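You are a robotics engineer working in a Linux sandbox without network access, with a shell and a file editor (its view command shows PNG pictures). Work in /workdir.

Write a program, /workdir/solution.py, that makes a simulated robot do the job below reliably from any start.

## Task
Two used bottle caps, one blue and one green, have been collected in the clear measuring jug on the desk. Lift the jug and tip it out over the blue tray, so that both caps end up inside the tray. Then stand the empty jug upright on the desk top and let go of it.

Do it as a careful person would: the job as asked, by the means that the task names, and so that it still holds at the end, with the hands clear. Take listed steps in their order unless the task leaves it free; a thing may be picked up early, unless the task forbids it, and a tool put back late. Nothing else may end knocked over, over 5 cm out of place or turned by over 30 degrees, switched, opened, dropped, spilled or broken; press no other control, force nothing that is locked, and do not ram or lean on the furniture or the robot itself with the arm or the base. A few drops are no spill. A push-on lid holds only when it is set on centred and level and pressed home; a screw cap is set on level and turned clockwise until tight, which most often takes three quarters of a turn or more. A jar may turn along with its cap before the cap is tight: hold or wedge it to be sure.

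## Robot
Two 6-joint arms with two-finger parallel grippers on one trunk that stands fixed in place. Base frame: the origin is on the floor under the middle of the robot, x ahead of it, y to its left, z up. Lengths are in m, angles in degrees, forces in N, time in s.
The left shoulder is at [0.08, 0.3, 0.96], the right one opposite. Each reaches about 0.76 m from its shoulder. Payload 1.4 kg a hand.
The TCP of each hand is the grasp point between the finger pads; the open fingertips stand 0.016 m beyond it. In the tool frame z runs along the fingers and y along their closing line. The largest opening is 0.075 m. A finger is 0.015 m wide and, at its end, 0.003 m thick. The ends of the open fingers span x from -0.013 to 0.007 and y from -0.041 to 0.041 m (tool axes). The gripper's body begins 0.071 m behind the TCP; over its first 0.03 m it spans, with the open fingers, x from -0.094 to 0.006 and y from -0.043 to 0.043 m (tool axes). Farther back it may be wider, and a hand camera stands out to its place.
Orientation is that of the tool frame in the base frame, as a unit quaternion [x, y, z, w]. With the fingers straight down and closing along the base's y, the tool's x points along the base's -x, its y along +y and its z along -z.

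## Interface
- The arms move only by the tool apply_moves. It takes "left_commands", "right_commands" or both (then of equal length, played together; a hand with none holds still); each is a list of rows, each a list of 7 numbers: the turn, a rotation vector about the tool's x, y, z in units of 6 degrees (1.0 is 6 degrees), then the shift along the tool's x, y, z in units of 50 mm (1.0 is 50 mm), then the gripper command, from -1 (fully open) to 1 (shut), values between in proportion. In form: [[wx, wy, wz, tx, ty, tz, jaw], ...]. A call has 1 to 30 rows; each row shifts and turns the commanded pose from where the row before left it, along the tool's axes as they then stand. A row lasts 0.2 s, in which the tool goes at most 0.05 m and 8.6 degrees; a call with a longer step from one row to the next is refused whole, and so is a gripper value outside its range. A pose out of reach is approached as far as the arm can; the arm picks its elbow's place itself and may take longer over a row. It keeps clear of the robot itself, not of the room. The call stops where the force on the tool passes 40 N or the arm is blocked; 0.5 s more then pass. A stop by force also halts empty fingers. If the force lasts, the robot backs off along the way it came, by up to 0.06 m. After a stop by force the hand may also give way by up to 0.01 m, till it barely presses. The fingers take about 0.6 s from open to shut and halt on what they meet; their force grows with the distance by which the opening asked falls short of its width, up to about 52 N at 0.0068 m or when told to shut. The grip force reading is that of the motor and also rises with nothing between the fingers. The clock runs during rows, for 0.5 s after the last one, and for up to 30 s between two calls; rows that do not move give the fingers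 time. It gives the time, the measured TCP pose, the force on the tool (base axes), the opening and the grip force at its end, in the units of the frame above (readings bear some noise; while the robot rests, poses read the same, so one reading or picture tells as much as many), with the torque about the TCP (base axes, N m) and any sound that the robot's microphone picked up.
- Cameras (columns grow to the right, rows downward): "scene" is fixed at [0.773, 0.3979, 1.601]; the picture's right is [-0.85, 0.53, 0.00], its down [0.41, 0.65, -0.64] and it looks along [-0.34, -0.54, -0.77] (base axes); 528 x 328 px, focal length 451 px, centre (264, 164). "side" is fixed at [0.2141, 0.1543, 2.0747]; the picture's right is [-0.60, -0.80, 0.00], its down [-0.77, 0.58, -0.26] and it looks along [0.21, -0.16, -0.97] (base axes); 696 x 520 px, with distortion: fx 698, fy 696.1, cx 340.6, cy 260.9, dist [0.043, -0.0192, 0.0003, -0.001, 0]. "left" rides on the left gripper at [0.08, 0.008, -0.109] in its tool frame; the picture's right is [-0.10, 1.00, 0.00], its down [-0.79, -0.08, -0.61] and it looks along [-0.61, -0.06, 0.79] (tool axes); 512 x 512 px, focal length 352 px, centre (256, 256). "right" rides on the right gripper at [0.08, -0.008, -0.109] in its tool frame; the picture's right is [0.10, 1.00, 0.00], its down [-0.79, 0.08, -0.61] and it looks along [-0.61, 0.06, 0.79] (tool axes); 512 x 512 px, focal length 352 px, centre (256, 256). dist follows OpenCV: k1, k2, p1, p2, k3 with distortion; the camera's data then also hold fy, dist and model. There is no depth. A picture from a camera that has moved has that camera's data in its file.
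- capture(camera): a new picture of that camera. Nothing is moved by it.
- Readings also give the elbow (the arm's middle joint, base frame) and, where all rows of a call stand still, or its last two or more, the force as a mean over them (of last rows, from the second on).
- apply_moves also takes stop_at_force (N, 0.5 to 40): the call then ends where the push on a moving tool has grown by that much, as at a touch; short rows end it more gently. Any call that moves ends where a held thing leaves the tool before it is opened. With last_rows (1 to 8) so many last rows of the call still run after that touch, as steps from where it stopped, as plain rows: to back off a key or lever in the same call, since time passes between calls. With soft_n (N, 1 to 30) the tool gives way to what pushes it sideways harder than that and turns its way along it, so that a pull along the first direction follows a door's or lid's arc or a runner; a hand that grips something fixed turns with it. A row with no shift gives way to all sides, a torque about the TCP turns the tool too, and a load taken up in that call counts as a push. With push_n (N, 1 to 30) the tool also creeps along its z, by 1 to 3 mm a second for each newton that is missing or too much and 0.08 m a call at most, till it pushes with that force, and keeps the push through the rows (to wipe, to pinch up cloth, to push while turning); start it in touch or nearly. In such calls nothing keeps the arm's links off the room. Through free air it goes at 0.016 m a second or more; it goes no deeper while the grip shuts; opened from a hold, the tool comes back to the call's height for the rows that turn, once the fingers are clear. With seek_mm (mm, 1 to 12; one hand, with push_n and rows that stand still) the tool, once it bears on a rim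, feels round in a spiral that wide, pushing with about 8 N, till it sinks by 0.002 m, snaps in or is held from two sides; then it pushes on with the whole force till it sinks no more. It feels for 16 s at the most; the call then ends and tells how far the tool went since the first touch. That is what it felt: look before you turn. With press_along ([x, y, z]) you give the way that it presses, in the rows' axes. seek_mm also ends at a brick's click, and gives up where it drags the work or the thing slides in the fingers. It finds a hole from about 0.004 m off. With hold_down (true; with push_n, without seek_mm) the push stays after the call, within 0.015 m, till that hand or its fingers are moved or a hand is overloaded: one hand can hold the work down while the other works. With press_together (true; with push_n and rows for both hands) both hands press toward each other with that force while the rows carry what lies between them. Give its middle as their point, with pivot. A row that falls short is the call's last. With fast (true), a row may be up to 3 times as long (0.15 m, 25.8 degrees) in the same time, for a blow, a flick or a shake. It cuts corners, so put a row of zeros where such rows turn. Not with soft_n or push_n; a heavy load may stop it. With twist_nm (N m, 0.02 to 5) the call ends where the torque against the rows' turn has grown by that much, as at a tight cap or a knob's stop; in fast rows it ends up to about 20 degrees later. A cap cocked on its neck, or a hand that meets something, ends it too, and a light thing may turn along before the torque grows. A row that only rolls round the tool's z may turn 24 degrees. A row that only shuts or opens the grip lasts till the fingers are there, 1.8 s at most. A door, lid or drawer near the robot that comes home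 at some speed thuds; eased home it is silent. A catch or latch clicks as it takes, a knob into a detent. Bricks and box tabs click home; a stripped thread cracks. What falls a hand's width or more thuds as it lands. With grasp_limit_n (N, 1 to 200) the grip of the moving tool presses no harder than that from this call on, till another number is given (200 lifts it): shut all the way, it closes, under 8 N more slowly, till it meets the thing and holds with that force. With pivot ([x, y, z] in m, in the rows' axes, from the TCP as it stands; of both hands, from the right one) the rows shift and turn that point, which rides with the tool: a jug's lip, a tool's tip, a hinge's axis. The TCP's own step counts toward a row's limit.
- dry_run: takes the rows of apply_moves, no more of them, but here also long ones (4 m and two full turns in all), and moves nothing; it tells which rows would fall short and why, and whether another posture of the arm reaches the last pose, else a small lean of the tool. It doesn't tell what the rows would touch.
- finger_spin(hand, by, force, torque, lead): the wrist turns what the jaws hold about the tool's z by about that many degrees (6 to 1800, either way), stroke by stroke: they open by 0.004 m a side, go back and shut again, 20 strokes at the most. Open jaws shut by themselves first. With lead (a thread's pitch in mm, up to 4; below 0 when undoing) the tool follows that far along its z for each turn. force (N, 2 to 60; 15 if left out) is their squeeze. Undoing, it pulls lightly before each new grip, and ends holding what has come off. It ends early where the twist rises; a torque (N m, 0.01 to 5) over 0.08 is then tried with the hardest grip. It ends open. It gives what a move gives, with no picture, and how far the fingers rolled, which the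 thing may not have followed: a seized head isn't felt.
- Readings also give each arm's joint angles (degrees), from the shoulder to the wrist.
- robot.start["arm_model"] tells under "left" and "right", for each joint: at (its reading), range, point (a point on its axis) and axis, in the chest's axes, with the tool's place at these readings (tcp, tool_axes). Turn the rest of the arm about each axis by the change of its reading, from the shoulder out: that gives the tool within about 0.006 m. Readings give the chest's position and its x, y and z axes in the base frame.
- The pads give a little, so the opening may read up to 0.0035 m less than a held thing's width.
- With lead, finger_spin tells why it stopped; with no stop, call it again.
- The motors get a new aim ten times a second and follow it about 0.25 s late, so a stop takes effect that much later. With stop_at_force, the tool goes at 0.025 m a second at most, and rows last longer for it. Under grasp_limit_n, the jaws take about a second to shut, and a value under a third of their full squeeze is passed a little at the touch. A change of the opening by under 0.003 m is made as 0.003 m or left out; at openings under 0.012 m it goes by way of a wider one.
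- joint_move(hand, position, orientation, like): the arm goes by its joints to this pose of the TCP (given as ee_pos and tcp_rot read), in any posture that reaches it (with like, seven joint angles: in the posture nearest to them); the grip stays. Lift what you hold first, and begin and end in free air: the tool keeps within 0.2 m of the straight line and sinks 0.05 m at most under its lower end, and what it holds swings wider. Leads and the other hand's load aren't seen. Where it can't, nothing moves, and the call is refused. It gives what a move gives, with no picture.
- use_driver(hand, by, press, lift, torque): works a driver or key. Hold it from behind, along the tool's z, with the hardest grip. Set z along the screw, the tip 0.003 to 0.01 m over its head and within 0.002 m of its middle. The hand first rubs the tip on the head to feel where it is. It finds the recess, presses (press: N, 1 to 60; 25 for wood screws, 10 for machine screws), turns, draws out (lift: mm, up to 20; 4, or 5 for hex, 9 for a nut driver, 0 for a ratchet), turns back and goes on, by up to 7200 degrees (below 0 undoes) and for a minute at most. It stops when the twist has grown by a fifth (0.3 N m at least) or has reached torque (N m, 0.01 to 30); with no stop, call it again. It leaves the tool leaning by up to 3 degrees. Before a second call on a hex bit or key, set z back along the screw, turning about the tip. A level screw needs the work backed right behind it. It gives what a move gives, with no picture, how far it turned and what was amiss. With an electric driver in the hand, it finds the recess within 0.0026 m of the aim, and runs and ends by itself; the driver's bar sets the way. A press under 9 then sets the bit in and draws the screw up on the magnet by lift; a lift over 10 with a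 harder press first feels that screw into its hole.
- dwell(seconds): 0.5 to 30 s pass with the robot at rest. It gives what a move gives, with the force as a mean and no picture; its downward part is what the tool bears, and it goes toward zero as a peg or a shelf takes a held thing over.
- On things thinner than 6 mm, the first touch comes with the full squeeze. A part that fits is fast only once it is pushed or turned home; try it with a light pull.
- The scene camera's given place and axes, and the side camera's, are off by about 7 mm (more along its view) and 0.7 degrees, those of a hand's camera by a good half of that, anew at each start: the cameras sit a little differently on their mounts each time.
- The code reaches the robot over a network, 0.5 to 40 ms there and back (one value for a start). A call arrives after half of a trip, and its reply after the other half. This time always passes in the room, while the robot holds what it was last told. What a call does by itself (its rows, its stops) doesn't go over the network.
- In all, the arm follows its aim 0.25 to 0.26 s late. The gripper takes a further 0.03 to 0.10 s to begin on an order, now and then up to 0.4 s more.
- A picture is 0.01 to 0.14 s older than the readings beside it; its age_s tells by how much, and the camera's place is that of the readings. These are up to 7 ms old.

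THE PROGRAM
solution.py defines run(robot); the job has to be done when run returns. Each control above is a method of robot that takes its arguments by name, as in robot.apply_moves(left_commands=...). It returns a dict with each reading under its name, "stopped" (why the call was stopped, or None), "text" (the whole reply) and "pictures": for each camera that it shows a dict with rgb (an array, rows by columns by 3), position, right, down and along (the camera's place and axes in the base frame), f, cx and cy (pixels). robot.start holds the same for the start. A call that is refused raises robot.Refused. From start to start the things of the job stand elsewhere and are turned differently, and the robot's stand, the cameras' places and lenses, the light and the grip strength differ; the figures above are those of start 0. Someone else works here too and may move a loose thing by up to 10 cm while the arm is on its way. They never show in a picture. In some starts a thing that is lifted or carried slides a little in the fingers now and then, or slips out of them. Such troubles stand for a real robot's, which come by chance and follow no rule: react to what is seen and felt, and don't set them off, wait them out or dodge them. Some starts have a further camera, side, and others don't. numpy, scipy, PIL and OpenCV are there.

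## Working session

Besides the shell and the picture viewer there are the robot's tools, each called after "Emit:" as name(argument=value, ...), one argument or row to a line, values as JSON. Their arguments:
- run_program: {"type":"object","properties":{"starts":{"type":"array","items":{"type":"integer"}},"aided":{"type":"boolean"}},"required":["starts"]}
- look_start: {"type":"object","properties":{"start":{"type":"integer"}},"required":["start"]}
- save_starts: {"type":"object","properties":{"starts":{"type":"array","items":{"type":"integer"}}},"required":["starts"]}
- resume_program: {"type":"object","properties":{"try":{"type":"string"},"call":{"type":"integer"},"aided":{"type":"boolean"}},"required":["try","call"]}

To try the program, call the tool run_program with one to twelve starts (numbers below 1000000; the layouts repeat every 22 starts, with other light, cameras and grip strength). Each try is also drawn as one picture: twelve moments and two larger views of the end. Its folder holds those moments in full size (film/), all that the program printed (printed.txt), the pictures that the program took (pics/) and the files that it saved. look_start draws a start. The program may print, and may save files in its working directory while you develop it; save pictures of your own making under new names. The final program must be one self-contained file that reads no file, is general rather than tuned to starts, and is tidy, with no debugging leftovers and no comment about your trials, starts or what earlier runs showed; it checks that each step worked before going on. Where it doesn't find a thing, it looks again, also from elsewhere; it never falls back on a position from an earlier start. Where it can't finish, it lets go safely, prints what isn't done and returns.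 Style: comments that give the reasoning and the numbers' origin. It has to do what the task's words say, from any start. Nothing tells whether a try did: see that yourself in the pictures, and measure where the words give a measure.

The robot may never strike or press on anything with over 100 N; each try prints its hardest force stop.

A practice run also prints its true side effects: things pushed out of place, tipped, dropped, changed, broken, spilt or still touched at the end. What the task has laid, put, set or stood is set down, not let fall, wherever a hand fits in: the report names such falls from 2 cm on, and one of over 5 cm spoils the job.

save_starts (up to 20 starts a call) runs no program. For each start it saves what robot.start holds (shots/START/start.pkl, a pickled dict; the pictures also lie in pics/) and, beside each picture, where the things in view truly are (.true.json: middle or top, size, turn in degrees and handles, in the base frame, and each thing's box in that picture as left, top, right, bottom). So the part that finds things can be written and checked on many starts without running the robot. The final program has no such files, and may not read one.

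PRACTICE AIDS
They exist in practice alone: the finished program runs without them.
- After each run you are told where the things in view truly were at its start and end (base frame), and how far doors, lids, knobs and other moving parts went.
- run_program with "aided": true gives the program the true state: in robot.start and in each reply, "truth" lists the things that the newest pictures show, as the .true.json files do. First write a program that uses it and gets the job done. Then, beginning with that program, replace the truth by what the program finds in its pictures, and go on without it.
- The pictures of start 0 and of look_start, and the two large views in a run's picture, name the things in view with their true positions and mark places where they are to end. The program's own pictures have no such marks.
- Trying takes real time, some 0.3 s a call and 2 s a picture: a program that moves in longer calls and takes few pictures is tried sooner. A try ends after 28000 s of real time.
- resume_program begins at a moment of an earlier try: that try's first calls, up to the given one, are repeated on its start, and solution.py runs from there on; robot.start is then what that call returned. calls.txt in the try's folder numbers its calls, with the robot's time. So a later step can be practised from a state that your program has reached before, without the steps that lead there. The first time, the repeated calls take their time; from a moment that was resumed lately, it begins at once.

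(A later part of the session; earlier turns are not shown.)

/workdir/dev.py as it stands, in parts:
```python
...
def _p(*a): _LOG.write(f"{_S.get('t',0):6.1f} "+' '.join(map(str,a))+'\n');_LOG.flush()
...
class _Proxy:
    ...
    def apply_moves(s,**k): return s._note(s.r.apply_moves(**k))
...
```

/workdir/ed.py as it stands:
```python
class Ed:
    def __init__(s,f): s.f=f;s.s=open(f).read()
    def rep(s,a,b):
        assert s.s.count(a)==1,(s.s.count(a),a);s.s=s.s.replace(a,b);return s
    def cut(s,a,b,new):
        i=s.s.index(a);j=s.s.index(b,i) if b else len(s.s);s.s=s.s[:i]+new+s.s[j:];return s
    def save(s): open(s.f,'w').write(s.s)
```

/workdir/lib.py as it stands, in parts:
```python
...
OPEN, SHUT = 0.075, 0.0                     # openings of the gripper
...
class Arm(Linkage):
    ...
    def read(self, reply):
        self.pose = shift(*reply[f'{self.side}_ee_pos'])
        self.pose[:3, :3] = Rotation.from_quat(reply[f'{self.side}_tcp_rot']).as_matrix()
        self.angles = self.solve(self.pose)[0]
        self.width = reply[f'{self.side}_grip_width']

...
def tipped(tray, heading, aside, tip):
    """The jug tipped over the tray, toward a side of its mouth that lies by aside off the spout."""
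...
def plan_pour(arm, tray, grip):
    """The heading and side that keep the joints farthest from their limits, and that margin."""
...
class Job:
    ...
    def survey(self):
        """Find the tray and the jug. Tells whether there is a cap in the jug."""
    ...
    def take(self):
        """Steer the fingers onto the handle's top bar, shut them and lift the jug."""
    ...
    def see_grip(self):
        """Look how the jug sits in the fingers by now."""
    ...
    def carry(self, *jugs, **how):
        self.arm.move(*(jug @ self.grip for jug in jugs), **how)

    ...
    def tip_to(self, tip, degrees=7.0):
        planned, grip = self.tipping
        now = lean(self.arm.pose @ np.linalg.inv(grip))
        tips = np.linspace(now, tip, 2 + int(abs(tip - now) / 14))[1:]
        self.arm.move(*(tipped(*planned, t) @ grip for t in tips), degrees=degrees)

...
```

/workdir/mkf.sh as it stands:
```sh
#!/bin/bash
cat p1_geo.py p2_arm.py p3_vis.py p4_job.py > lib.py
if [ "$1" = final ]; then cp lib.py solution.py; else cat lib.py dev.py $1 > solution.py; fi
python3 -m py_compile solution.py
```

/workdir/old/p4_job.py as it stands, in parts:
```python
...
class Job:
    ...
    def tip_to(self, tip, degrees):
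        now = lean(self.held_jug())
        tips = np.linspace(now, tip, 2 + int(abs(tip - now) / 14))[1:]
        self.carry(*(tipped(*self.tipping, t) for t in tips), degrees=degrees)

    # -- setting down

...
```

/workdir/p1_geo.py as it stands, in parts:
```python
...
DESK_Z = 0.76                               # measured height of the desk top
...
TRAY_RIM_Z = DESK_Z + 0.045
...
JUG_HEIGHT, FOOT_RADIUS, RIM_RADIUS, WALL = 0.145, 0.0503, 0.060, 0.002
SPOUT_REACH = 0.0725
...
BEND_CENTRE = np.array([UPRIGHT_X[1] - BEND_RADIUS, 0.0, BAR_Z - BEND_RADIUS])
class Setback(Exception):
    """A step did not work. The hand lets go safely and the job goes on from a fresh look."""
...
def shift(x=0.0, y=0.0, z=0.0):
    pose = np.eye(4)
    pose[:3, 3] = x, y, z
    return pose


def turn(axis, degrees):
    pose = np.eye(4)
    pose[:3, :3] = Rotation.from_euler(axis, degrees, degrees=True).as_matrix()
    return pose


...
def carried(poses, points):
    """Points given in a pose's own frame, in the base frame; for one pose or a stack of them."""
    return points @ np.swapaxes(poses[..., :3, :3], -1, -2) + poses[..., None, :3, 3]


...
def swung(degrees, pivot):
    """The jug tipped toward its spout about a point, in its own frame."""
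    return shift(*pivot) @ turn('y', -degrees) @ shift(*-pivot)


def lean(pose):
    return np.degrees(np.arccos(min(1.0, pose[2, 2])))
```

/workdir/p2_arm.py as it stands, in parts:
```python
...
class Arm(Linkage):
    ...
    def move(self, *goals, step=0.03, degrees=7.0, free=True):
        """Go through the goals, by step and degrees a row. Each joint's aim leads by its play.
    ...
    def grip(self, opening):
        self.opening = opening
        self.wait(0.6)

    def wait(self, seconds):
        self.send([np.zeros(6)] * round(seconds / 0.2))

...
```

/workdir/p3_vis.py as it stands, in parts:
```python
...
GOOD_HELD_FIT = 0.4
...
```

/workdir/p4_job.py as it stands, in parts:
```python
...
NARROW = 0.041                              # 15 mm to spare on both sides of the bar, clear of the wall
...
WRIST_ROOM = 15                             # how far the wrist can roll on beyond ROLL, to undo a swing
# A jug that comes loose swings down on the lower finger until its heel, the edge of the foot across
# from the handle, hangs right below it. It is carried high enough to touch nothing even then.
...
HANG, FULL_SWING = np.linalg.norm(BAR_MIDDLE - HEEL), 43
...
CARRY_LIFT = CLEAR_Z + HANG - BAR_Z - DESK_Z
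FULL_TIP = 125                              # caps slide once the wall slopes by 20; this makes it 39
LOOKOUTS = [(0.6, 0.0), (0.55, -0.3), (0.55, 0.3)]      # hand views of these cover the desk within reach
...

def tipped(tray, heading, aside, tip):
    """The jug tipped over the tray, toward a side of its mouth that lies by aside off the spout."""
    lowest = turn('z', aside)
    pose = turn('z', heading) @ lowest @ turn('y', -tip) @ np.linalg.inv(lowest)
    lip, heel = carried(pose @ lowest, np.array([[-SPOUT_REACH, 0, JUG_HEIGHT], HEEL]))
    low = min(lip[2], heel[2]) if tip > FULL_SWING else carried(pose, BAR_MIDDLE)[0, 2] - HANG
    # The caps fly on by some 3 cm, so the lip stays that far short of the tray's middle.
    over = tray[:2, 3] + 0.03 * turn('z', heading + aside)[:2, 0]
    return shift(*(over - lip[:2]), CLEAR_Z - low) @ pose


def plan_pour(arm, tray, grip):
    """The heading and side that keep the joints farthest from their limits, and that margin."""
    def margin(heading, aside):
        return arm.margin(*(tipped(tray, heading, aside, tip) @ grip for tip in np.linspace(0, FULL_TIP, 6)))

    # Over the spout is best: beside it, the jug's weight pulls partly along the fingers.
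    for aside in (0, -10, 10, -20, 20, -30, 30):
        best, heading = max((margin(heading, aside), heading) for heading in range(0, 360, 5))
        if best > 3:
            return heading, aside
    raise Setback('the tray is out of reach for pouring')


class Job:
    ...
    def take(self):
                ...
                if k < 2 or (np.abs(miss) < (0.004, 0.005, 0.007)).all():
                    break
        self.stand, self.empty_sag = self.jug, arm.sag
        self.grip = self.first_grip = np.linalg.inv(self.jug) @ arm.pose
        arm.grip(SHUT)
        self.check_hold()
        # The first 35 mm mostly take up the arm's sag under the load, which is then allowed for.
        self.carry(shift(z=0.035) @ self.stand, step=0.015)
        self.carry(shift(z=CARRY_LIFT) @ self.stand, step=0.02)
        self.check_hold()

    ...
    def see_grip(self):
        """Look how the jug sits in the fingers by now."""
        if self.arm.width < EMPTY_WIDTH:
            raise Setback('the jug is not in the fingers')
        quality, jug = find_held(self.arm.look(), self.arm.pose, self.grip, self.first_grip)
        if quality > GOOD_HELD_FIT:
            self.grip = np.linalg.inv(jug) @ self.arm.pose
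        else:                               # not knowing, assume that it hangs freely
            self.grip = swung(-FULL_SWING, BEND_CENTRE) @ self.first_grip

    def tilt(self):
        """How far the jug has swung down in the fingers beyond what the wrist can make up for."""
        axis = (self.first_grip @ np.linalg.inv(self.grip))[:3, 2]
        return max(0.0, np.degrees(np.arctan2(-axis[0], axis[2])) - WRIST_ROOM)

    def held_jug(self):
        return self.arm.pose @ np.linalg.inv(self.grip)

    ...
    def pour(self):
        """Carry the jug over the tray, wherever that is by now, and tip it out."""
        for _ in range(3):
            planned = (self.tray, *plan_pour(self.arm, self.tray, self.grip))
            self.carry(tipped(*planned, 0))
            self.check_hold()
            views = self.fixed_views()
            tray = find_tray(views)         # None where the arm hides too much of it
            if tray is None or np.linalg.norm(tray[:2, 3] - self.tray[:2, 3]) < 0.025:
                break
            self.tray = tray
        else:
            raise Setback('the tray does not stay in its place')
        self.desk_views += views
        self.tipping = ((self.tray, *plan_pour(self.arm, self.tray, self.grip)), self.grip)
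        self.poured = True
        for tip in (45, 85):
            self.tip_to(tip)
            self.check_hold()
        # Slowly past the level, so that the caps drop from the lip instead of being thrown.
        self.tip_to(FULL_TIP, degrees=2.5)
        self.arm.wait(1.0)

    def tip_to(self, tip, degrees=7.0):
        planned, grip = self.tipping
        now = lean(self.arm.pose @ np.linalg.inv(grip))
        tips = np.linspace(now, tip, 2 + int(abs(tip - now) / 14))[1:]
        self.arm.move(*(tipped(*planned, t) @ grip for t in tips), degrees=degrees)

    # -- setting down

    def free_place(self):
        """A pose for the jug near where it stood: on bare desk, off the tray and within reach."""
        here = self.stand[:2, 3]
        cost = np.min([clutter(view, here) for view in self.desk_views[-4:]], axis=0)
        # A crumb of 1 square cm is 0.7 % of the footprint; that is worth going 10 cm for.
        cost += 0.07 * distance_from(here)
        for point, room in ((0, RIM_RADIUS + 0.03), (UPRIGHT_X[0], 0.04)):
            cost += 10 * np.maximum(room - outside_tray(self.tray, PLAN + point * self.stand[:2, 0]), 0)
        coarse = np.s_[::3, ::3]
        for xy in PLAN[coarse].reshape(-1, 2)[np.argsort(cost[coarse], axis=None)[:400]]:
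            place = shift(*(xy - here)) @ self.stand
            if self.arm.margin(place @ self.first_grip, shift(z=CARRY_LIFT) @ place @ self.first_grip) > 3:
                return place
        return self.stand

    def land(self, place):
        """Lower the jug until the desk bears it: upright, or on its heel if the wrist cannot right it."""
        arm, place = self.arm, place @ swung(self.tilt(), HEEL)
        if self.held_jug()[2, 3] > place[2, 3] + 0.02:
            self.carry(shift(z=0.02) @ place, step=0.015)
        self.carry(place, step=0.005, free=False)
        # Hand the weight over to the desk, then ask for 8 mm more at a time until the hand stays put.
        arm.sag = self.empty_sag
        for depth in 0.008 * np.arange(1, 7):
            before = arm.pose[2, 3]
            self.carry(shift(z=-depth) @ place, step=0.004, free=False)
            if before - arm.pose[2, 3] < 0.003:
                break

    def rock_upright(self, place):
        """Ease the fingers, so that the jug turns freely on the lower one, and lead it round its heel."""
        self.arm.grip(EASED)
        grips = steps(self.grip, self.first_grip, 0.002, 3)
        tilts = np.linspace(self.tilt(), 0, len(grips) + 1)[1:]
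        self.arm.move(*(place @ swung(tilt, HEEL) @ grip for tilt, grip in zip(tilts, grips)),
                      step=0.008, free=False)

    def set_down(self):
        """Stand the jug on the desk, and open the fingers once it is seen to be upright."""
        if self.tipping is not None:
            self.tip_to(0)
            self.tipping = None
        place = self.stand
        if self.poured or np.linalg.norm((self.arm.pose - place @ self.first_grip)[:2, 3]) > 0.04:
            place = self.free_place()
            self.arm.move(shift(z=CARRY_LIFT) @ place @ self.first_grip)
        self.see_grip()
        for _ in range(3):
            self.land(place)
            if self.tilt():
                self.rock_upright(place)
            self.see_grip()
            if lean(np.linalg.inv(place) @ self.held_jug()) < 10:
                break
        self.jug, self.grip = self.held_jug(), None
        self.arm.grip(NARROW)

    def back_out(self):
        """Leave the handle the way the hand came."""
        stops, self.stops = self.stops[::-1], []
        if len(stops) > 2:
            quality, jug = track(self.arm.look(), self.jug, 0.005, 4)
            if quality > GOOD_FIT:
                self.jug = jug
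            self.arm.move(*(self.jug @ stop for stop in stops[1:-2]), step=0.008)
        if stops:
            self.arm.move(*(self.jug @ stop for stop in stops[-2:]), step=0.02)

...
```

View /workdir/v/a.png

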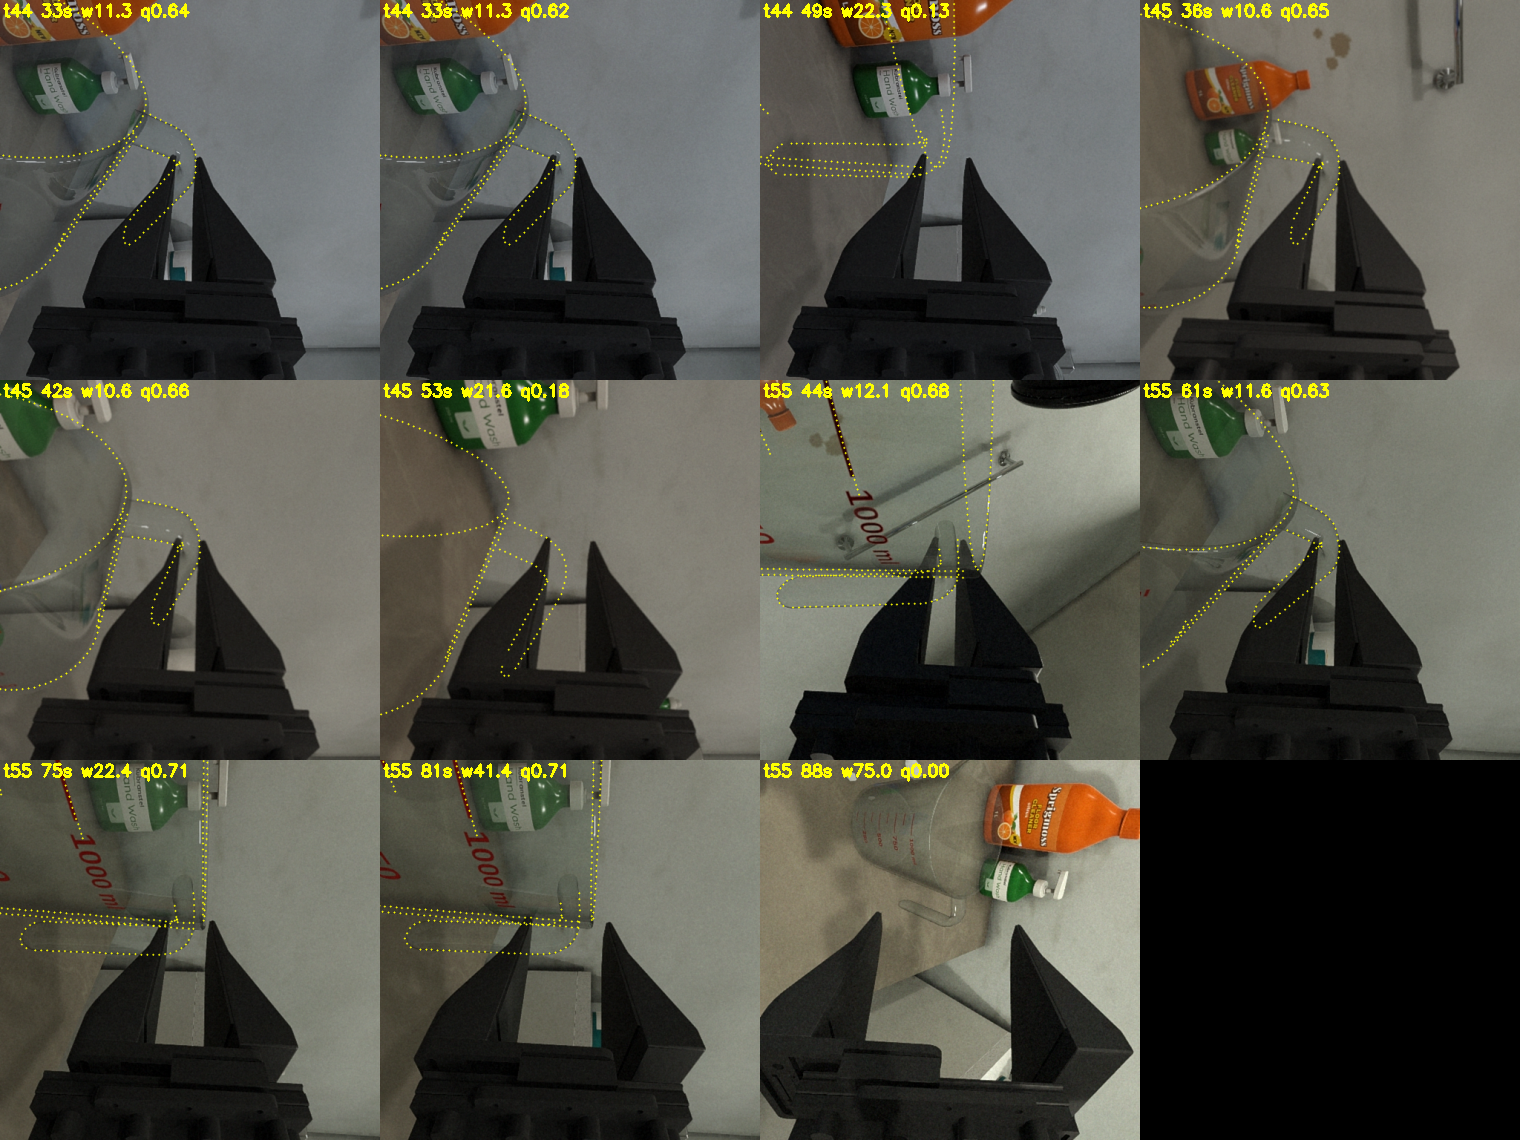

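```bash
cd /workdir && ls runs | tr '\n' ' ' | cut -c1-3000; echo; d=$(ls -d runs/*start46 | head -1); echo $d; grep -E "move|PRINT|!!|see_grip|check" $d/trace.txt | sed -n '8,30p' | cut -c1-200; d=$(ls -d runs/*start67 | head -1); echo $d; grep -E "move|PRINT|!!|see_grip|check" $d/trace.txt | sed -n '8,30p' | cut -c1-200
```

```text
003_start1 004_start1 005_start3 006_start19 007_start0 007_start10 007_start13 007_start15 007_start2 007_start21 007_start4 007_start5 007_start8 007_start9 008_start13 008_start2 009_start0 009_start2 010_start0 010_start2 010_start5 010_start8 011_start0 012_start0 012_start13 012_start5 013_start0 014_start44 014_start45 014_start46 014_start47 014_start48 014_start49 014_start50 014_start51 014_start52 014_start53 014_start54 014_start55 015_start46 016_start50 017_start56 017_start57 017_start58 017_start59 017_start60 017_start61 017_start62 017_start63 017_start64 017_start65 017_start66 017_start67 018_start67 019_start46 020_start46 021_start46 021_start52 021_start66 021_start67 022_start44 022_start45 022_start55 022_start62 023_start44 023_start45 023_start55 023_start62 024_start44 024_start45 024_start55 

runs/014_start46
  29.0 #16 move take<empty_jug<work r [700.9 -17.4 891.7] err [0.3 0.3 2.8] [-0.3 -0.3  0.1] sag [-0.1 -0.2 -0.5  0.1  0.2  0.1] m20 w41.0
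  32.1 #18 move take<empty_jug<work r [718.8 -20.2 890.7] err [0.9 0.7 3.1] [-0.4  0.4  0.3] sag [-0.1 -0.2 -0.3  0.3  0.   0.1] m16 w41.0
  35.1    track see_grip<check_hold<take q0.44 [715.7  45.5 751.8] h-89 l4.4 d [0.5 0.4 1.9] [ 0.9 -2.8  3. ] TCP [ 74.   -2.2 134.8] yaw82 pit-0 roll100 w12.2 
  37.9 #22 move carry<take<empty_jug r [718.8 -16.6 925.9] err [ -2.4  -1.6 -26.1] [ 3.1 -0.3 -2.8] sag [ 0.  -1.1 -0.7 -1.4 -0.2  0.4] m16 w12.2
  37.9    track see_grip<check_hold<take q0.48 [706.5  41.8 758.3] h-91 l8.2 d [ 0.1  0.1 -0.1] [ 0.4  0.1 -0.2] TCP [ 74.1  -2.7 135. ] yaw82 pit-0 roll100 w12.2 
  40.9 #24 move carry<take<empty_jug r [718.3 -16.7 974.1] err [-0.3 -0.9 -3.9] [ 0.7 -0.2 -0.9] sag [ 0.  -1.  -0.9 -1.8 -0.1  0.7] m17 w19.2
  40.9 PRINT Setback: the hold on the handle is not firm (opening 19.2 mm).
  40.9    track see_grip<set_down<let_go q0.24 [717.2  36.  817.5] h-95 l12.0 d [-4.4 -4.9 -4.4] [ 8.5  2.  -8.1] TCP [ 78.3 -11.7 141.1] yaw87 pit-4 roll105 w19.2 
  43.7 #26 move carry<set_down<let_go r [718.3 -16.7 911.1] err [-0.7  1.3 -2.4] [ 0.5  0.1 -0.5] sag [-0.  -1.  -1.  -2.3 -0.1  0.9] m16 w11.9
  45.1 #27 move carry<set_down<let_go r [718.3 -16.7 891.1] err [ 2.  -1.7  9.1] [-0.8 -0.2  0.5] sag [-0.  -1.  -1.  -2.3 -0.1  0.9] m15 w11.9
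  46.7 #28 move carry<set_down<let_go r [718.3 -16.7 883.1] err [ 1.1  2.4 13.3] [-1.5  0.2  1.7] sag [-0.1 -0.2 -0.3  0.3  0.   0.1] m15 w11.9
  48.5 #29 move carry<set_down<let_go r [718.3 -16.7 875.1] err [ 2.7 -0.2 20.1] [-2.   0.2  2.3] sag [-0.1 -0.2 -0.3  0.3  0.   0.1] m14 w11.9
  53.0 #32 move back_out<let_go<work r [692.4 -20.5 891.8] err [ 1.1 -1.5  0.1] [ 0.  -0.1  0.3] sag [ 0.1 -0.2 -0.2  0.2  0.   0. ] m20 w41.0
  55.0 #33 move back_out<let_go<work r [598.7  -1.5 944.4] err [-0.9  0.9  3.5] [-0.3  0.2 -0.3] sag [ 0.  -0.  -0.2  0.2 -0.   0.3] m16 w41.0
  57.4 #36 move travel<look_at<survey r [600.8   1.2 981. ] err [-1.   0.4 -2.2] [ 0.5 -0.1  0.2] sag [-0.1 -0.1 -0.2 -0.   0.1  0. ] m16 w75.1
  62.9 #38 move take<empty_jug<work r [603.4 -23.4 942.4] err [0.3 0.6 1.7] [-0.4  0.1  0. ] sag [-0.1 -0.1 -0.2  0.2  0.1  0. ] m22 w75.1
  66.7 #40 move take<empty_jug<work r [665.7 -34.  902.3] err [-1.1 -0.3 -0.6] [0.5 0.2 0.2] sag [-0.   0.2 -0.4 -0.3 -0.3 -0.1] m21 w41.0
  69.8 #42 move take<empty_jug<work r [699.  -31.6 891.2] err [-0.8 -1.2 -0.5] [ 0.1 -0.2 -0.1] sag [-0.   0.4 -0.9 -0.3 -0.2 -0. ] m22 w41.0
  72.4 #44 move take<empty_jug<work r [695.6 -25.9 890.1] err [0.8 0.3 1.5] [-0.4  0.   0.2] sag [-0.   0.3 -0.7  0.  -0.2 -0.1] m21 w41.0
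  75.2 #46 move take<empty_jug<work r [713.8 -23.7 890.4] err [ 1.2 -0.4 -0.9] [-0.3 -0.1  0.3] sag [ 0.   0.  -0.4  0.3 -0.1 -0.1] m20 w41.0
  77.8 #48 move take<empty_jug<work r [731.6 -24.1 889.8] err [-0.2  1.   0. ] [-0.  -0.1 -0.2] sag [-0.1  0.  -0.4  0.3  0.1 -0. ] m15 w41.0
  80.9    track see_grip<check_hold<take q0.42 [706.5  47.5 754.7] h-77 l4.7 d [-2.   3.2  5.3] [ 0.7 -1.5 -0. ] TCP [ 75.5  -2.  134.5] yaw78 pit-3 roll97 w11.1 
  83.5 #52 move carry<take<empty_jug r [730.5 -21.5 924.9] err [ -1.   -1.8 -24.3] [ 2.7 -0.2 -2.4] sag [-0.  -1.1 -0.7 -1.3  0.1  0.5] m15 w11.1
runs/017_start67
  29.9 #16 move take<empty_jug<work r [728.5 -73.3 885.1] err [0.5 0.6 3.1] [-0.3 -0.2 -0. ] sag [-0.  -0.3  0.3 -0.1  0.1  0.2] m20 w40.9 F0.1
  33.1    track see_grip<check_hold<take q0.50 [721.2  -9.  746.6] h-87 l5.0 d [ 0.1 -0.1  2.1] [ 1.8 -2.5  3.5] TCP [ 73.3  -3.3 134.6] yaw81 pit-1 roll100 w12.2 
  35.6 #20 move carry<take<empty_jug r [727.2 -70.  919.7] err [ -2.8  -0.5 -25.8] [ 3.2 -0.1 -2. ] sag [-0.  -1.4 -0.  -1.8 -0.2  0.3] m21 w12.2 F51.6
  35.6    track see_grip<check_hold<take q0.54 [711.1  -9.2 753.8] h-89 l8.0 d [ 0.  -0.   0.1] [-0.1  0.3 -0.1] TCP [ 73.6  -3.2 134.7] yaw81 pit-1 roll100 w12.2 
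  38.2 #22 move carry<take<empty_jug r [727.3 -70.3 967.9] err [-1.4 -1.4 -5.2] [ 0.7 -0.6 -0.7] sag [-0.1 -1.3 -0.6 -2.   0.1  0.5] m21 w11.6 F52.5
  40.4 #23 move carry<pour<empty_jug r [ 521.6 -142.9  977.7] err [1.2 0.1 9.2] [-1.2  0.4 -0.6] sag [ 0.  -0.9 -0.1 -2.2 -0.1  1. ] m9 w10.9 F51.9
  42.9 #26 move carry<tip_to<pour r [ 506.5 -110.8 1015.9] err [-1.9  0.6  3.1] [-0.4 -0.3  0.7] sag [-0.1 -0.7 -0.3 -1.9  0.   0.3] m14 w10.9 F52.0
  44.7 #27 move carry<tip_to<pour r [469.5 -31.4 977.7] err [-0.4 -0.7 -3.2] [0.1 0.7 0.6] sag [ 0.1 -0.6 -0.5 -2.5 -0.3 -0.5] m4 w10.2 F52.0
  48.8 #28 move carry<tip_to<pour r [427.9  57.8 958.6] err [-0.1  0.7  3. ] [ 0.5 -0.3  0.9] sag [ 0.1 -0.5 -0.4 -2.2 -0.1 -1.1] m7 w10.2 F52.1
  54.7 #30 move carry<tip_to<pour r [ 521.6 -142.9  967.7] err [-0.6  2.8 -4.5] [ 0.4  0.1 -2.3] sag [-0.2 -0.7 -0.4 -2.3  0.   1.2] m7 w10.2 F52.4
  57.3 #31 move carry<hover<empty_jug r [ 751.4 -128.2  967.9] err [-0.3  1.5 -2.5] [ 0.6 -0.   0.2] sag [-0.3 -0.7 -0.4 -2.6  0.1  0.8] m20 w9.9 F52.0
  57.3    track see_grip<check_hold<empty_jug q0.50 [729.9 -36.4 835.3] h-81 l3.8 d [1.9 6.4 8.4] [-8.3 10.   0.1] TCP [ 84.3   3.3 135.6] yaw73 pit-0 roll93 w9.9 
  61.5 #35 move carry<pour<empty_jug r [ 558.  -133.2  978.6] err [-0.4  0.   3.5] [-0.8 -0.2 -0.6] sag [-0.4 -0.6 -0.4 -2.2  0.5  1. ] m17 w9.9 F51.8
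  64.1 #38 move carry<tip_to<pour r [ 538.6  -99.7 1022.8] err [ 0.2 -1.2  3.2] [-0.5 -0.4  0.7] sag [-0.2 -0.5 -0.4 -2.   0.2  0.2] m23 w9.9 F52.0
  65.8 #39 move carry<tip_to<pour r [492.  -18.8 986.6] err [-1.9  1.6 -4.5] [-0.2  0.7  0.6] sag [-0.2 -0.7 -0.5 -2.1  0.1 -0.5] m13 w9.6 F52.3
  70.2 #40 move carry<tip_to<pour r [439.9  71.3 965.3] err [ 1.3 -0.  -0.9] [0.5 0.  0.5] sag [-0.2 -0.9 -0.4 -1.8  0.3 -0.9] m12 w9.2 F51.8
  70.2 PRINT Setback: the hold on the handle is not firm (opening 9.2 mm).
  74.3 #41 move carry<tip_to<let_go r [ 558.  -133.2  968.6] err [ 0.8  0.1 -0.6] [-0.   0.3 -2.2] sag [-0.1 -0.9 -0.1 -2.1  0.1  1.3] m15 w9.2 F52.2
  76.6 #42 move carry<hover<let_go r [ 758.1 -138.7  969.1] err [-0.9 -2.2 -4.9] [ 0.7 -0.3 -0.3] sag [-0.1 -0.8 -0.6 -2.3  0.2  1.1] m17 w9.2 F51.9
  76.6    track see_grip<set_down<let_go q0.52 [762.8 -72.5 820.1] h-90 l7.8 d [ 5.3 -4.  -0.5] [5.  2.6 0.4] TCP [ 86.8  -1.6 133.9] yaw73 pit6 roll95 w9.2 
  80.2    !! [] stopped in row 4 (right hand): the held thing left the tool; the commanded pose is now the measured one
  80.2 #44 move carry<set_down<let_go r [ 753.2 -141.4  904.8] err [ 3.4  0.9 19. ] [-2.2  0.2  2.5] sag [0. 0. 0. 0. 0. 0.] m18 w0.0 F29.7
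  80.2 PRINT Setback: the arm was stopped: stopped in row 4 (right hand): the held thing left the tool; the commanded pose is now the measured one.
```

```bash
cd /workdir
cat > x2.py <<'E'

# ---- practice only: loosen the grip at several tips, to see how the jug hangs
import os as _os
_case=int(_os.getcwd().split('start')[1].split('_')[0])%4
def _loosen(s,w=.021,n=7):
    a=s.arm
    for lim,k in((w,n),(0,4)):
        a.read(s.robot.apply_moves(**{a.side+'_commands':[[0,0,0,0,0,0,1-2*lim/OPEN]]*k}))
    _p('LOOSEN',w,a.width,_S['F'])
def _work(s):
    s.survey();s.take()
    s.tipping=((s.tray,*plan_pour(s.arm,s.tray,s.grip)),s.grip)
    s.carry(tipped(*s.tipping[0],0))
    for tip in ((45,45,60,75),(35,35,45,25),(55,55,85,105),(25,25,45,125))[_case]:
        s.tip_to(tip);_p('PRINT tip',tip)
        try:
            _loosen(s);s.see_grip()
        except Setback as e: _p('PRINT',e);break
    s.grip=None;s.stops=[]
    raise Setback('end of test')
Job.work=_work
E
./mkf.sh x2.py
```

```text
(no output)
```

Emit:
run_program(
  starts=[44,45,46,47],
)

```text
start 44: the program ran to its end; ended at 65 s after 39 calls; force stops 0; side effects: jug tipped; jug is still touched; picture: runs/025_start44/film.png
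truly, at the start (base frame, m): measuring jug middle [0.721, -0.014, 0.833], turned -90.0 degrees; plastic tray middle [0.452, -0.026, 0.782], turned -7.0 degrees; used bottle cap middle [0.74, -0.02, 0.77], turned -90.0 degrees; used bottle cap middle [0.7, 0.02, 0.771], turned -90.0 degrees; plaster flake middle [0.659, 0.038, 0.761], turned -90.0 degrees; desk bin pedal middle [0.749, 0.52, 0.789], turned to -0.0 degrees (shut 0.0, open 10.0)
truly, at the end (base frame, m): measuring jug middle [0.502, -0.132, 0.908], turned -60.0 degrees; plastic tray middle [0.452, -0.026, 0.782], turned -7.0 degrees; used bottle cap middle [0.53, -0.171, 0.849], turned 5.0 degrees; used bottle cap middle [0.501, -0.18, 0.848], turned -6.0 degrees; plaster flake middle [0.659, 0.038, 0.761], turned -90.0 degrees; plaster flake middle [0.787, 0.013, 0.761], turned 141.0 degrees
truly, parts that move: desk bin pedal turns from 0 (shut) to 10 (open) degrees: -0 at the start, -0 to -0 on the way, -0 at the end; hand soap bottle pump slides from 0 (shut) to 13 (open) mm: -0 at the start, -0 to -0 on the way, -0 at the end; green spray bottle trigger turns from 0 (shut) to 20 (open) degrees: -0 at the start, -0 to -0 on the way, -0 at the end
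Not done: the hand could not be taken clear: end of test.

start 45: the program ran to its end; ended at 62 s after 39 calls; force stops 0; side effects: jug tipped; jug is still touched; picture: runs/025_start45/film.png
truly, at the start (base frame, m): measuring jug middle [0.721, -0.014, 0.833], turned -90.0 degrees; plastic tray middle [0.445, 0.015, 0.782], turned -173.0 degrees; used bottle cap middle [0.74, -0.02, 0.77], turned -90.0 degrees; used bottle cap middle [0.7, 0.02, 0.771], turned -90.0 degrees; grey desk top [0.78, 0.45, 0.76], turned -90.0 degrees; plaster flake middle [0.659, 0.038, 0.761], turned -90.0 degrees; desk bin pedal middle [0.749, 0.52, 0.789], turned to -0.0 degrees (shut 0.0, open 10.0); plaster flake middle [0.698, -0.012, 0.76], turned -13.0 degrees
truly, at the end (base frame, m): measuring jug middle [0.534, -0.13, 0.927], turned -52.0 degrees; plastic tray middle [0.445, 0.015, 0.782], turned -173.0 degrees; used bottle cap middle [0.558, -0.148, 0.856], turned -41.0 degrees; used bottle cap middle [0.534, -0.166, 0.86], turned -61.0 degrees; grey desk top [0.78, 0.45, 0.76], turned -90.0 degrees; plaster flake middle [0.698, -0.012, 0.76], turned -13.0 degrees; plaster flake middle [0.659, 0.038, 0.761], turned -90.0 degrees; plaster flake middle [0.787, 0.013, 0.761], turned 141.0 degrees
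truly, parts that move: desk bin pedal turns from 0 (shut) to 10 (open) degrees: -0 at the start, -0 to -0 on the way, -0 at the end; hand soap bottle pump slides from 0 (shut) to 13 (open) mm: -0 at the start, -0 to -0 on the way, -0 at the end
Not done: the hand could not be taken clear: end of test.

start 46: the program ran to its end; ended at 68 s after 40 calls; force stops 0; side effects: jug tipped; jug was dropped, not set down; picture: runs/025_start46/film.png
truly, at the start (base frame, m): measuring jug middle [0.721, 0.036, 0.833], turned -90.0 degrees; plastic tray middle [0.482, -0.022, 0.782], turned 77.0 degrees; used bottle cap middle [0.74, 0.03, 0.77], turned -90.0 degrees; used bottle cap middle [0.7, 0.07, 0.771], turned -90.0 degrees; plaster flake middle [0.659, 0.088, 0.761], turned -90.0 degrees; plaster flake middle [0.698, 0.038, 0.76], turned -13.0 degrees; kitchen scale middle [0.69, -0.62, 0.919], turned -90.0 degrees
truly, at the end (base frame, m): measuring jug middle [0.524, 0.009, 0.818], turned 23.0 degrees; plastic tray middle [0.484, -0.021, 0.782], turned 77.0 degrees; used bottle cap middle [0.506, 0.019, 0.775], turned 104.0 degrees; used bottle cap middle [0.522, -0.026, 0.775], turned 59.0 degrees; plaster flake middle [0.659, 0.088, 0.761], turned -90.0 degrees; plaster flake middle [0.698, 0.038, 0.761], turned -13.0 degrees; plaster flake middle [0.787, 0.063, 0.761], turned 141.0 degrees
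truly, parts that move: hand soap bottle pump slides from 0 (shut) to 13 (open) mm: -0 at the start, -0 to -0 on the way, -0 at the end
Not done: the hand could not be taken clear: end of test.

start 47: the program ran to its end; ended at 65 s after 36 calls; force stops 0; side effects: jug tipped; jug was dropped, not set down; picture: runs/025_start47/film.png
truly, at the start (base frame, m): measuring jug middle [0.771, -0.014, 0.833], turned -90.0 degrees; plastic tray middle [0.489, 0.014, 0.782], turned 96.0 degrees; used bottle cap middle [0.79, -0.02, 0.77], turned -90.0 degrees; used bottle cap middle [0.75, 0.02, 0.771], turned -90.0 degrees; plaster flake middle [0.709, 0.038, 0.761], turned -90.0 degrees
truly, at the end (base frame, m): measuring jug middle [0.528, 0.019, 0.818], turned -10.0 degrees; plastic tray middle [0.49, 0.014, 0.782], turned 96.0 degrees; used bottle cap middle [0.555, 0.109, 0.769], turned 5.0 degrees; used bottle cap middle [0.436, -0.057, 0.769], turned -100.0 degrees; plaster flake middle [0.709, 0.038, 0.761], turned -90.0 degrees; plaster flake middle [0.837, 0.013, 0.761], turned 141.0 degrees
truly, parts that move: hand soap bottle pump slides from 0 (shut) to 13 (open) mm: -0 at the start, -0 to -0 on the way, -0 at the end; green spray bottle trigger turns from 0 (shut) to 20 (open) degrees: -0 at the start, -0 to -0 on the way, -0 at the end
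Not done: the hand could not be taken clear: end of test.
```

```bash
cd /workdir && for s in 44 45 46 47; do echo == $s; grep -E "PRINT|!!|see_grip" runs/025_start$s/trace.txt | sed -E 's/track see_grip[^ ]* //; s/\[[^]]*\] h-?[0-9]+ //' | cut -c1-150; done
```

```text
== 44
  25.2    q0.70 l1.2 TCP [ 73.8  -3.6 135.2] yaw81 pit-0 roll100 w12.2
  31.8    q0.76 l1.5 TCP [ 73.5  -2.9 135.2] yaw81 pit-0 roll100 w12.2
  37.5 PRINT tip 45
  41.1    q0.72 l53.4 TCP [ 82.   -3.2 133.6] yaw73 pit5 roll108 w12.7
  45.9 PRINT tip 45
  49.5    q0.71 l55.3 TCP [ 80.2  -4.6 133.4] yaw74 pit6 roll109 w13.0
  52.2 PRINT tip 60
  55.7    q0.68 l57.5 TCP [ 76.5  -8.3 134.1] yaw73 pit-1 roll98 w10.8
  61.0 PRINT tip 75
  64.6    q0.74 l71.9 TCP [ 77.2 -12.8 134.1] yaw78 pit-2 roll97 w10.6
  64.6 PRINT Not done: the hand could not be taken clear: end of test.
== 45
  24.2    q0.60 l5.1 TCP [ 73.4  -3.6 134.6] yaw81 pit-2 roll99 w12.0
  30.8    q0.67 l6.2 TCP [ 73.1  -3.8 134.6] yaw81 pit-2 roll99 w12.0
  35.7 PRINT tip 35
  39.4    q0.59 l63.7 TCP [ 84.8  -8.4 131.7] yaw71 pit8 roll127 w13.2
  43.8 PRINT tip 35
  47.4    q0.62 l64.7 TCP [ 84.6  -8.3 131.6] yaw71 pit8 roll128 w13.2
  49.7 PRINT tip 45
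  53.1    q0.51 l60.4 TCP [ 82.6 -14.  132.8] yaw74 pit3 roll114 w10.9
  58.5 PRINT tip 25
  61.9    q0.64 l60.7 TCP [ 87.3 -15.9 130.1] yaw77 pit4 roll134 w11.1
  61.9 PRINT Not done: the hand could not be taken clear: end of test.
== 46
  27.6    q0.70 l4.9 TCP [ 73.   -4.  133.8] yaw80 pit-3 roll97 w11.3
  33.9    q0.70 l5.6 TCP [ 72.9  -3.5 133.6] yaw81 pit-3 roll97 w11.3
  40.1 PRINT tip 55
  43.8    q0.70 l56.7 TCP [ 76.9  -5.6 132.3] yaw77 pit-3 roll99 w11.6
  48.9 PRINT tip 55
  52.5    q0.68 l60.0 TCP [ 78.1  -5.5 131.8] yaw76 pit-3 roll101 w11.9
  55.6 PRINT tip 85
  59.3    q0.69 l82.8 TCP [ 76.6 -15.9 132.1] yaw76 pit1 roll94 w10.0
  64.5 PRINT tip 105
  68.2 PRINT the jug is not in the fingers
  68.2 PRINT Not done: the hand could not be taken clear: end of test.
== 47
  22.4    q0.77 l4.8 TCP [ 73.5  -4.5 134.4] yaw77 pit-3 roll96 w10.8
  29.3    q0.75 l0.3 TCP [ 73.6  -4.1 134.7] yaw77 pit-3 roll96 w10.8
  33.9 PRINT tip 25
  37.5    q0.70 l64.3 TCP [ 86.5 -10.8 130.7] yaw74 pit9 roll133 w12.2
  41.9 PRINT tip 25
  45.5    q0.76 l64.1 TCP [ 87.1 -10.5 130.8] yaw74 pit9 roll134 w12.2
  50.6 PRINT tip 45
  54.1    q0.70 l60.4 TCP [ 82.2 -17.3 132.9] yaw74 pit3 roll110 w10.1
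  61.1 PRINT tip 125
  63.2    !! ['heard: thud'] None
  64.7 PRINT the jug is not in the fingers
  64.7 PRINT Not done: the hand could not be taken clear: end of test.
```

```bash
cd /workdir && mkdir -p old2 && cp p1_geo.py p2_arm.py p3_vis.py p4_job.py old2/
python3 - <<'E'
from ed import Ed
e=Ed('p4_job.py')
e.cut("# A jug that comes loose swings down","FULL_TIP = 125",'''# Held upright, the jug's weight twists it in the fingers. Tipped until its centre of mass lies under
# the handle's bend, it hangs there without twist, and its wall still slopes up by 36 for the caps.
HANGING = 50
HEEL = np.array([-FOOT_RADIUS, 0.0, 0.0])   # the edge of the foot across from the handle
HOVER = 0.015                               # height of the heel while the jug is not at that angle
CLEAR = TRAY_RIM_Z - DESK_Z + 0.028         # its height on the way: the arm's errors fit under it
''')
e.cut("def tipped(tray","def plan_pour",'''def poised(place, tip, height):
    """The jug with its heel at a height over a place, tipped about a point that keeps it over that place."""
    pose = swung(tip, np.array([0.0, 0.0, 0.75 * JUG_HEIGHT]))
    return place @ shift(z=height - carried(pose, HEEL)[0, 2]) @ pose


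def tipped(tray, heading, aside, tip):
    """The jug tipped over the tray, toward a side of its mouth that lies by aside off the spout."""
    lowest = turn('z', aside)
    pose = turn('z', heading) @ lowest @ turn('y', -tip) @ np.linalg.inv(lowest)
    lip, heel = carried(pose @ lowest, np.array([[-SPOUT_REACH, 0, JUG_HEIGHT], HEEL]))
    # The caps fly on by some 3 cm, so the lip stays that far short of the tray's middle.
    over = tray[:2, 3] + 0.03 * turn('z', heading + aside)[:2, 0]
    return shift(*(over - lip[:2]), DESK_Z + CLEAR - min(lip[2], heel[2])) @ pose


''')
e.rep("        return arm.margin(*(tipped(tray, heading, aside, tip) @ grip for tip in np.linspace(0, FULL_TIP, 6)))",
"        tips = np.linspace(HANGING, FULL_TIP, 5)\n        return arm.margin(*(tipped(tray, heading, aside, tip) @ grip for tip in tips))")
e.rep("        self.carry(shift(z=CARRY_LIFT) @ self.stand, step=0.02)\n",
"        tilted = [poised(self.stand, tip, HOVER) for tip in np.linspace(0, HANGING, 5)[1:]]\n        self.carry(*tilted, poised(self.stand, HANGING, CLEAR), step=0.02)\n")
e.rep('''        if quality > GOOD_HELD_FIT:
            self.grip = np.linalg.inv(jug) @ self.arm.pose
        else:                               # not knowing, assume that it hangs freely
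            self.grip = swung(-FULL_SWING, BEND_CENTRE) @ self.first_grip
''','''        if quality > GOOD_HELD_FIT:
            self.grip = np.linalg.inv(jug) @ self.arm.pose
''')
e.rep("self.carry(tipped(*planned, 0))","self.carry(tipped(*planned, HANGING))")
e.cut("        self.tipping = ((self.tray","    def tip_to",'''        self.tipping, self.poured = planned, True
        self.tip_to(85)
        # Slowly past the level, so that the caps drop from the lip instead of being thrown.
        self.tip_to(FULL_TIP, degrees=2.5)
        self.arm.wait(1.0)

''')
e.cut("        planned, grip = self.tipping","    # -- setting down",'''        now = lean(self.held_jug())
        tips = np.linspace(now, tip, 2 + int(abs(tip - now) / 14))[1:]
        self.carry(*(tipped(*self.tipping, t) for t in tips), degrees=degrees)

''')
e.rep("            if self.arm.margin(place @ self.first_grip, shift(z=CARRY_LIFT) @ place @ self.first_grip) > 3:",
"            if self.arm.margin(place @ self.first_grip, poised(place, HANGING, CLEAR) @ self.grip) > 3:")
e.cut("    def land(self","        # Hand the weight",'''    def land(self, place):
        """Lower the jug until the desk bears it: upright, or on its heel if the wrist cannot right it."""
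        arm, place = self.arm, poised(place, self.tilt(), 0)
        self.carry(place, step=0.005, free=False)
''')
e.rep('''        tilts = np.linspace(self.tilt(), 0, len(grips) + 1)[1:]
        self.arm.move(*(place @ swung(tilt, HEEL) @ grip for tilt, grip in zip(tilts, grips)),
                      step=0.008, free=False)
''','''        leaning = poised(place, self.tilt(), 0)
        turns = np.linspace(0, -self.tilt(), len(grips) + 1)[1:]
        self.arm.move(*(leaning @ swung(by, HEEL) @ grip for by, grip in zip(turns, grips)),
                      step=0.008, free=False)
        self.grip = self.first_grip
''')
e.cut("    def set_down(self)","    def back_out",'''    def set_down(self):
        """Bring the jug back, right it close above the desk, stand it down and open the fingers."""
        if self.tipping is not None:
            self.tip_to(HANGING)
            self.tipping = None
        place = self.stand
        if self.held_jug()[2, 3] > place[2, 3] + CLEAR:
            self.see_grip()
            place = self.free_place()
            self.carry(poised(place, HANGING, CLEAR))
            self.see_grip()
            tips = np.linspace(HANGING, self.tilt(), 5)
            self.carry(*(poised(place, tip, HOVER) for tip in tips), step=0.02)
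        self.see_grip()
        self.land(place)
        if self.tilt():
            self.rock_upright(place)
        self.jug, self.grip = self.held_jug(), None
        self.arm.grip(NARROW)

''')
e.save()
E
./mkf.sh; cat col.py | head -30; cat rf.py | head -30
```

```text
import pickle,json,glob,numpy as np,cv2
from vis import *
from mont import mont
np.set_printoptions(precision=2,suppress=True,linewidth=200)
def load(s):
    st=pickle.load(open(f'shots/{s}/start.pkl','rb'));T=[]
    for f in sorted(glob.glob(f'shots/{s}/pics/*.true.json')):
        for t in json.load(open(f))['things']:
            if 'centre' in t and not any(t['name']==u['name'] and t['centre']==u['centre'] for u in T): T.append(t)
    return st,T
def top(v,c,z,half,px):
    g=np.arange(-half,half+1e-9,px);X,Y=np.meshgrid(c[0]+g,c[1]+g);uv=v.project(np.stack([X,Y,X*0+z],-1)).astype(np.float32)
    return cv2.remap(v.rgb,uv,None,cv2.INTER_LINEAR)
if __name__=='__main__':
    ims=[]
    for s in range(40):
        st,T=load(s);p,R=jugtruth(T)
        caps=[np.round((np.array(t['centre'])-p)@R*1000) for t in T if 'cap' in t['name']]
        if s<22: print(s,p,caps)
        for c in('scene','side'):
            v=View(st['pictures'][c]);im=top(v,p,.775,.09,.0012)
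            ims.append(np.clip(im[...,::-1]*130/np.median(v.rgb.mean(2)),0,255).astype(np.uint8))
    mont(ims,'v/a.png',12,None,[i//2 for i in range(80)])
from hf import *
for d in sorted(glob.glob(sys.argv[1])):
    o=[]
    for e in pickle.load(open(d+'/log.pkl','rb')):
        if ('follow' in e['who'] or 'back_out' in e['who']) and 'pos' in e:
            v=View(e['pic']);v.position=e['pos']
            k=len(o)
            q,T=track(v,e['guess'],*((.005,4) if 'back' in e['who'] else (.009,2.5) if k==0 else (.004,1.5)))
            dd=(carried(T,BAR_MIDDLE)-carried(e['fit'],BAR_MIDDLE))[0]*1000
            o.append(f"{e['q']:.2f}>{q:.2f} {np.linalg.norm(dd):.1f}/{np.linalg.norm(between(T,e['fit'])[0]):.1f}".replace('0.','.'))
    print(d[-2:],' | '.join(o),flush=True)
```

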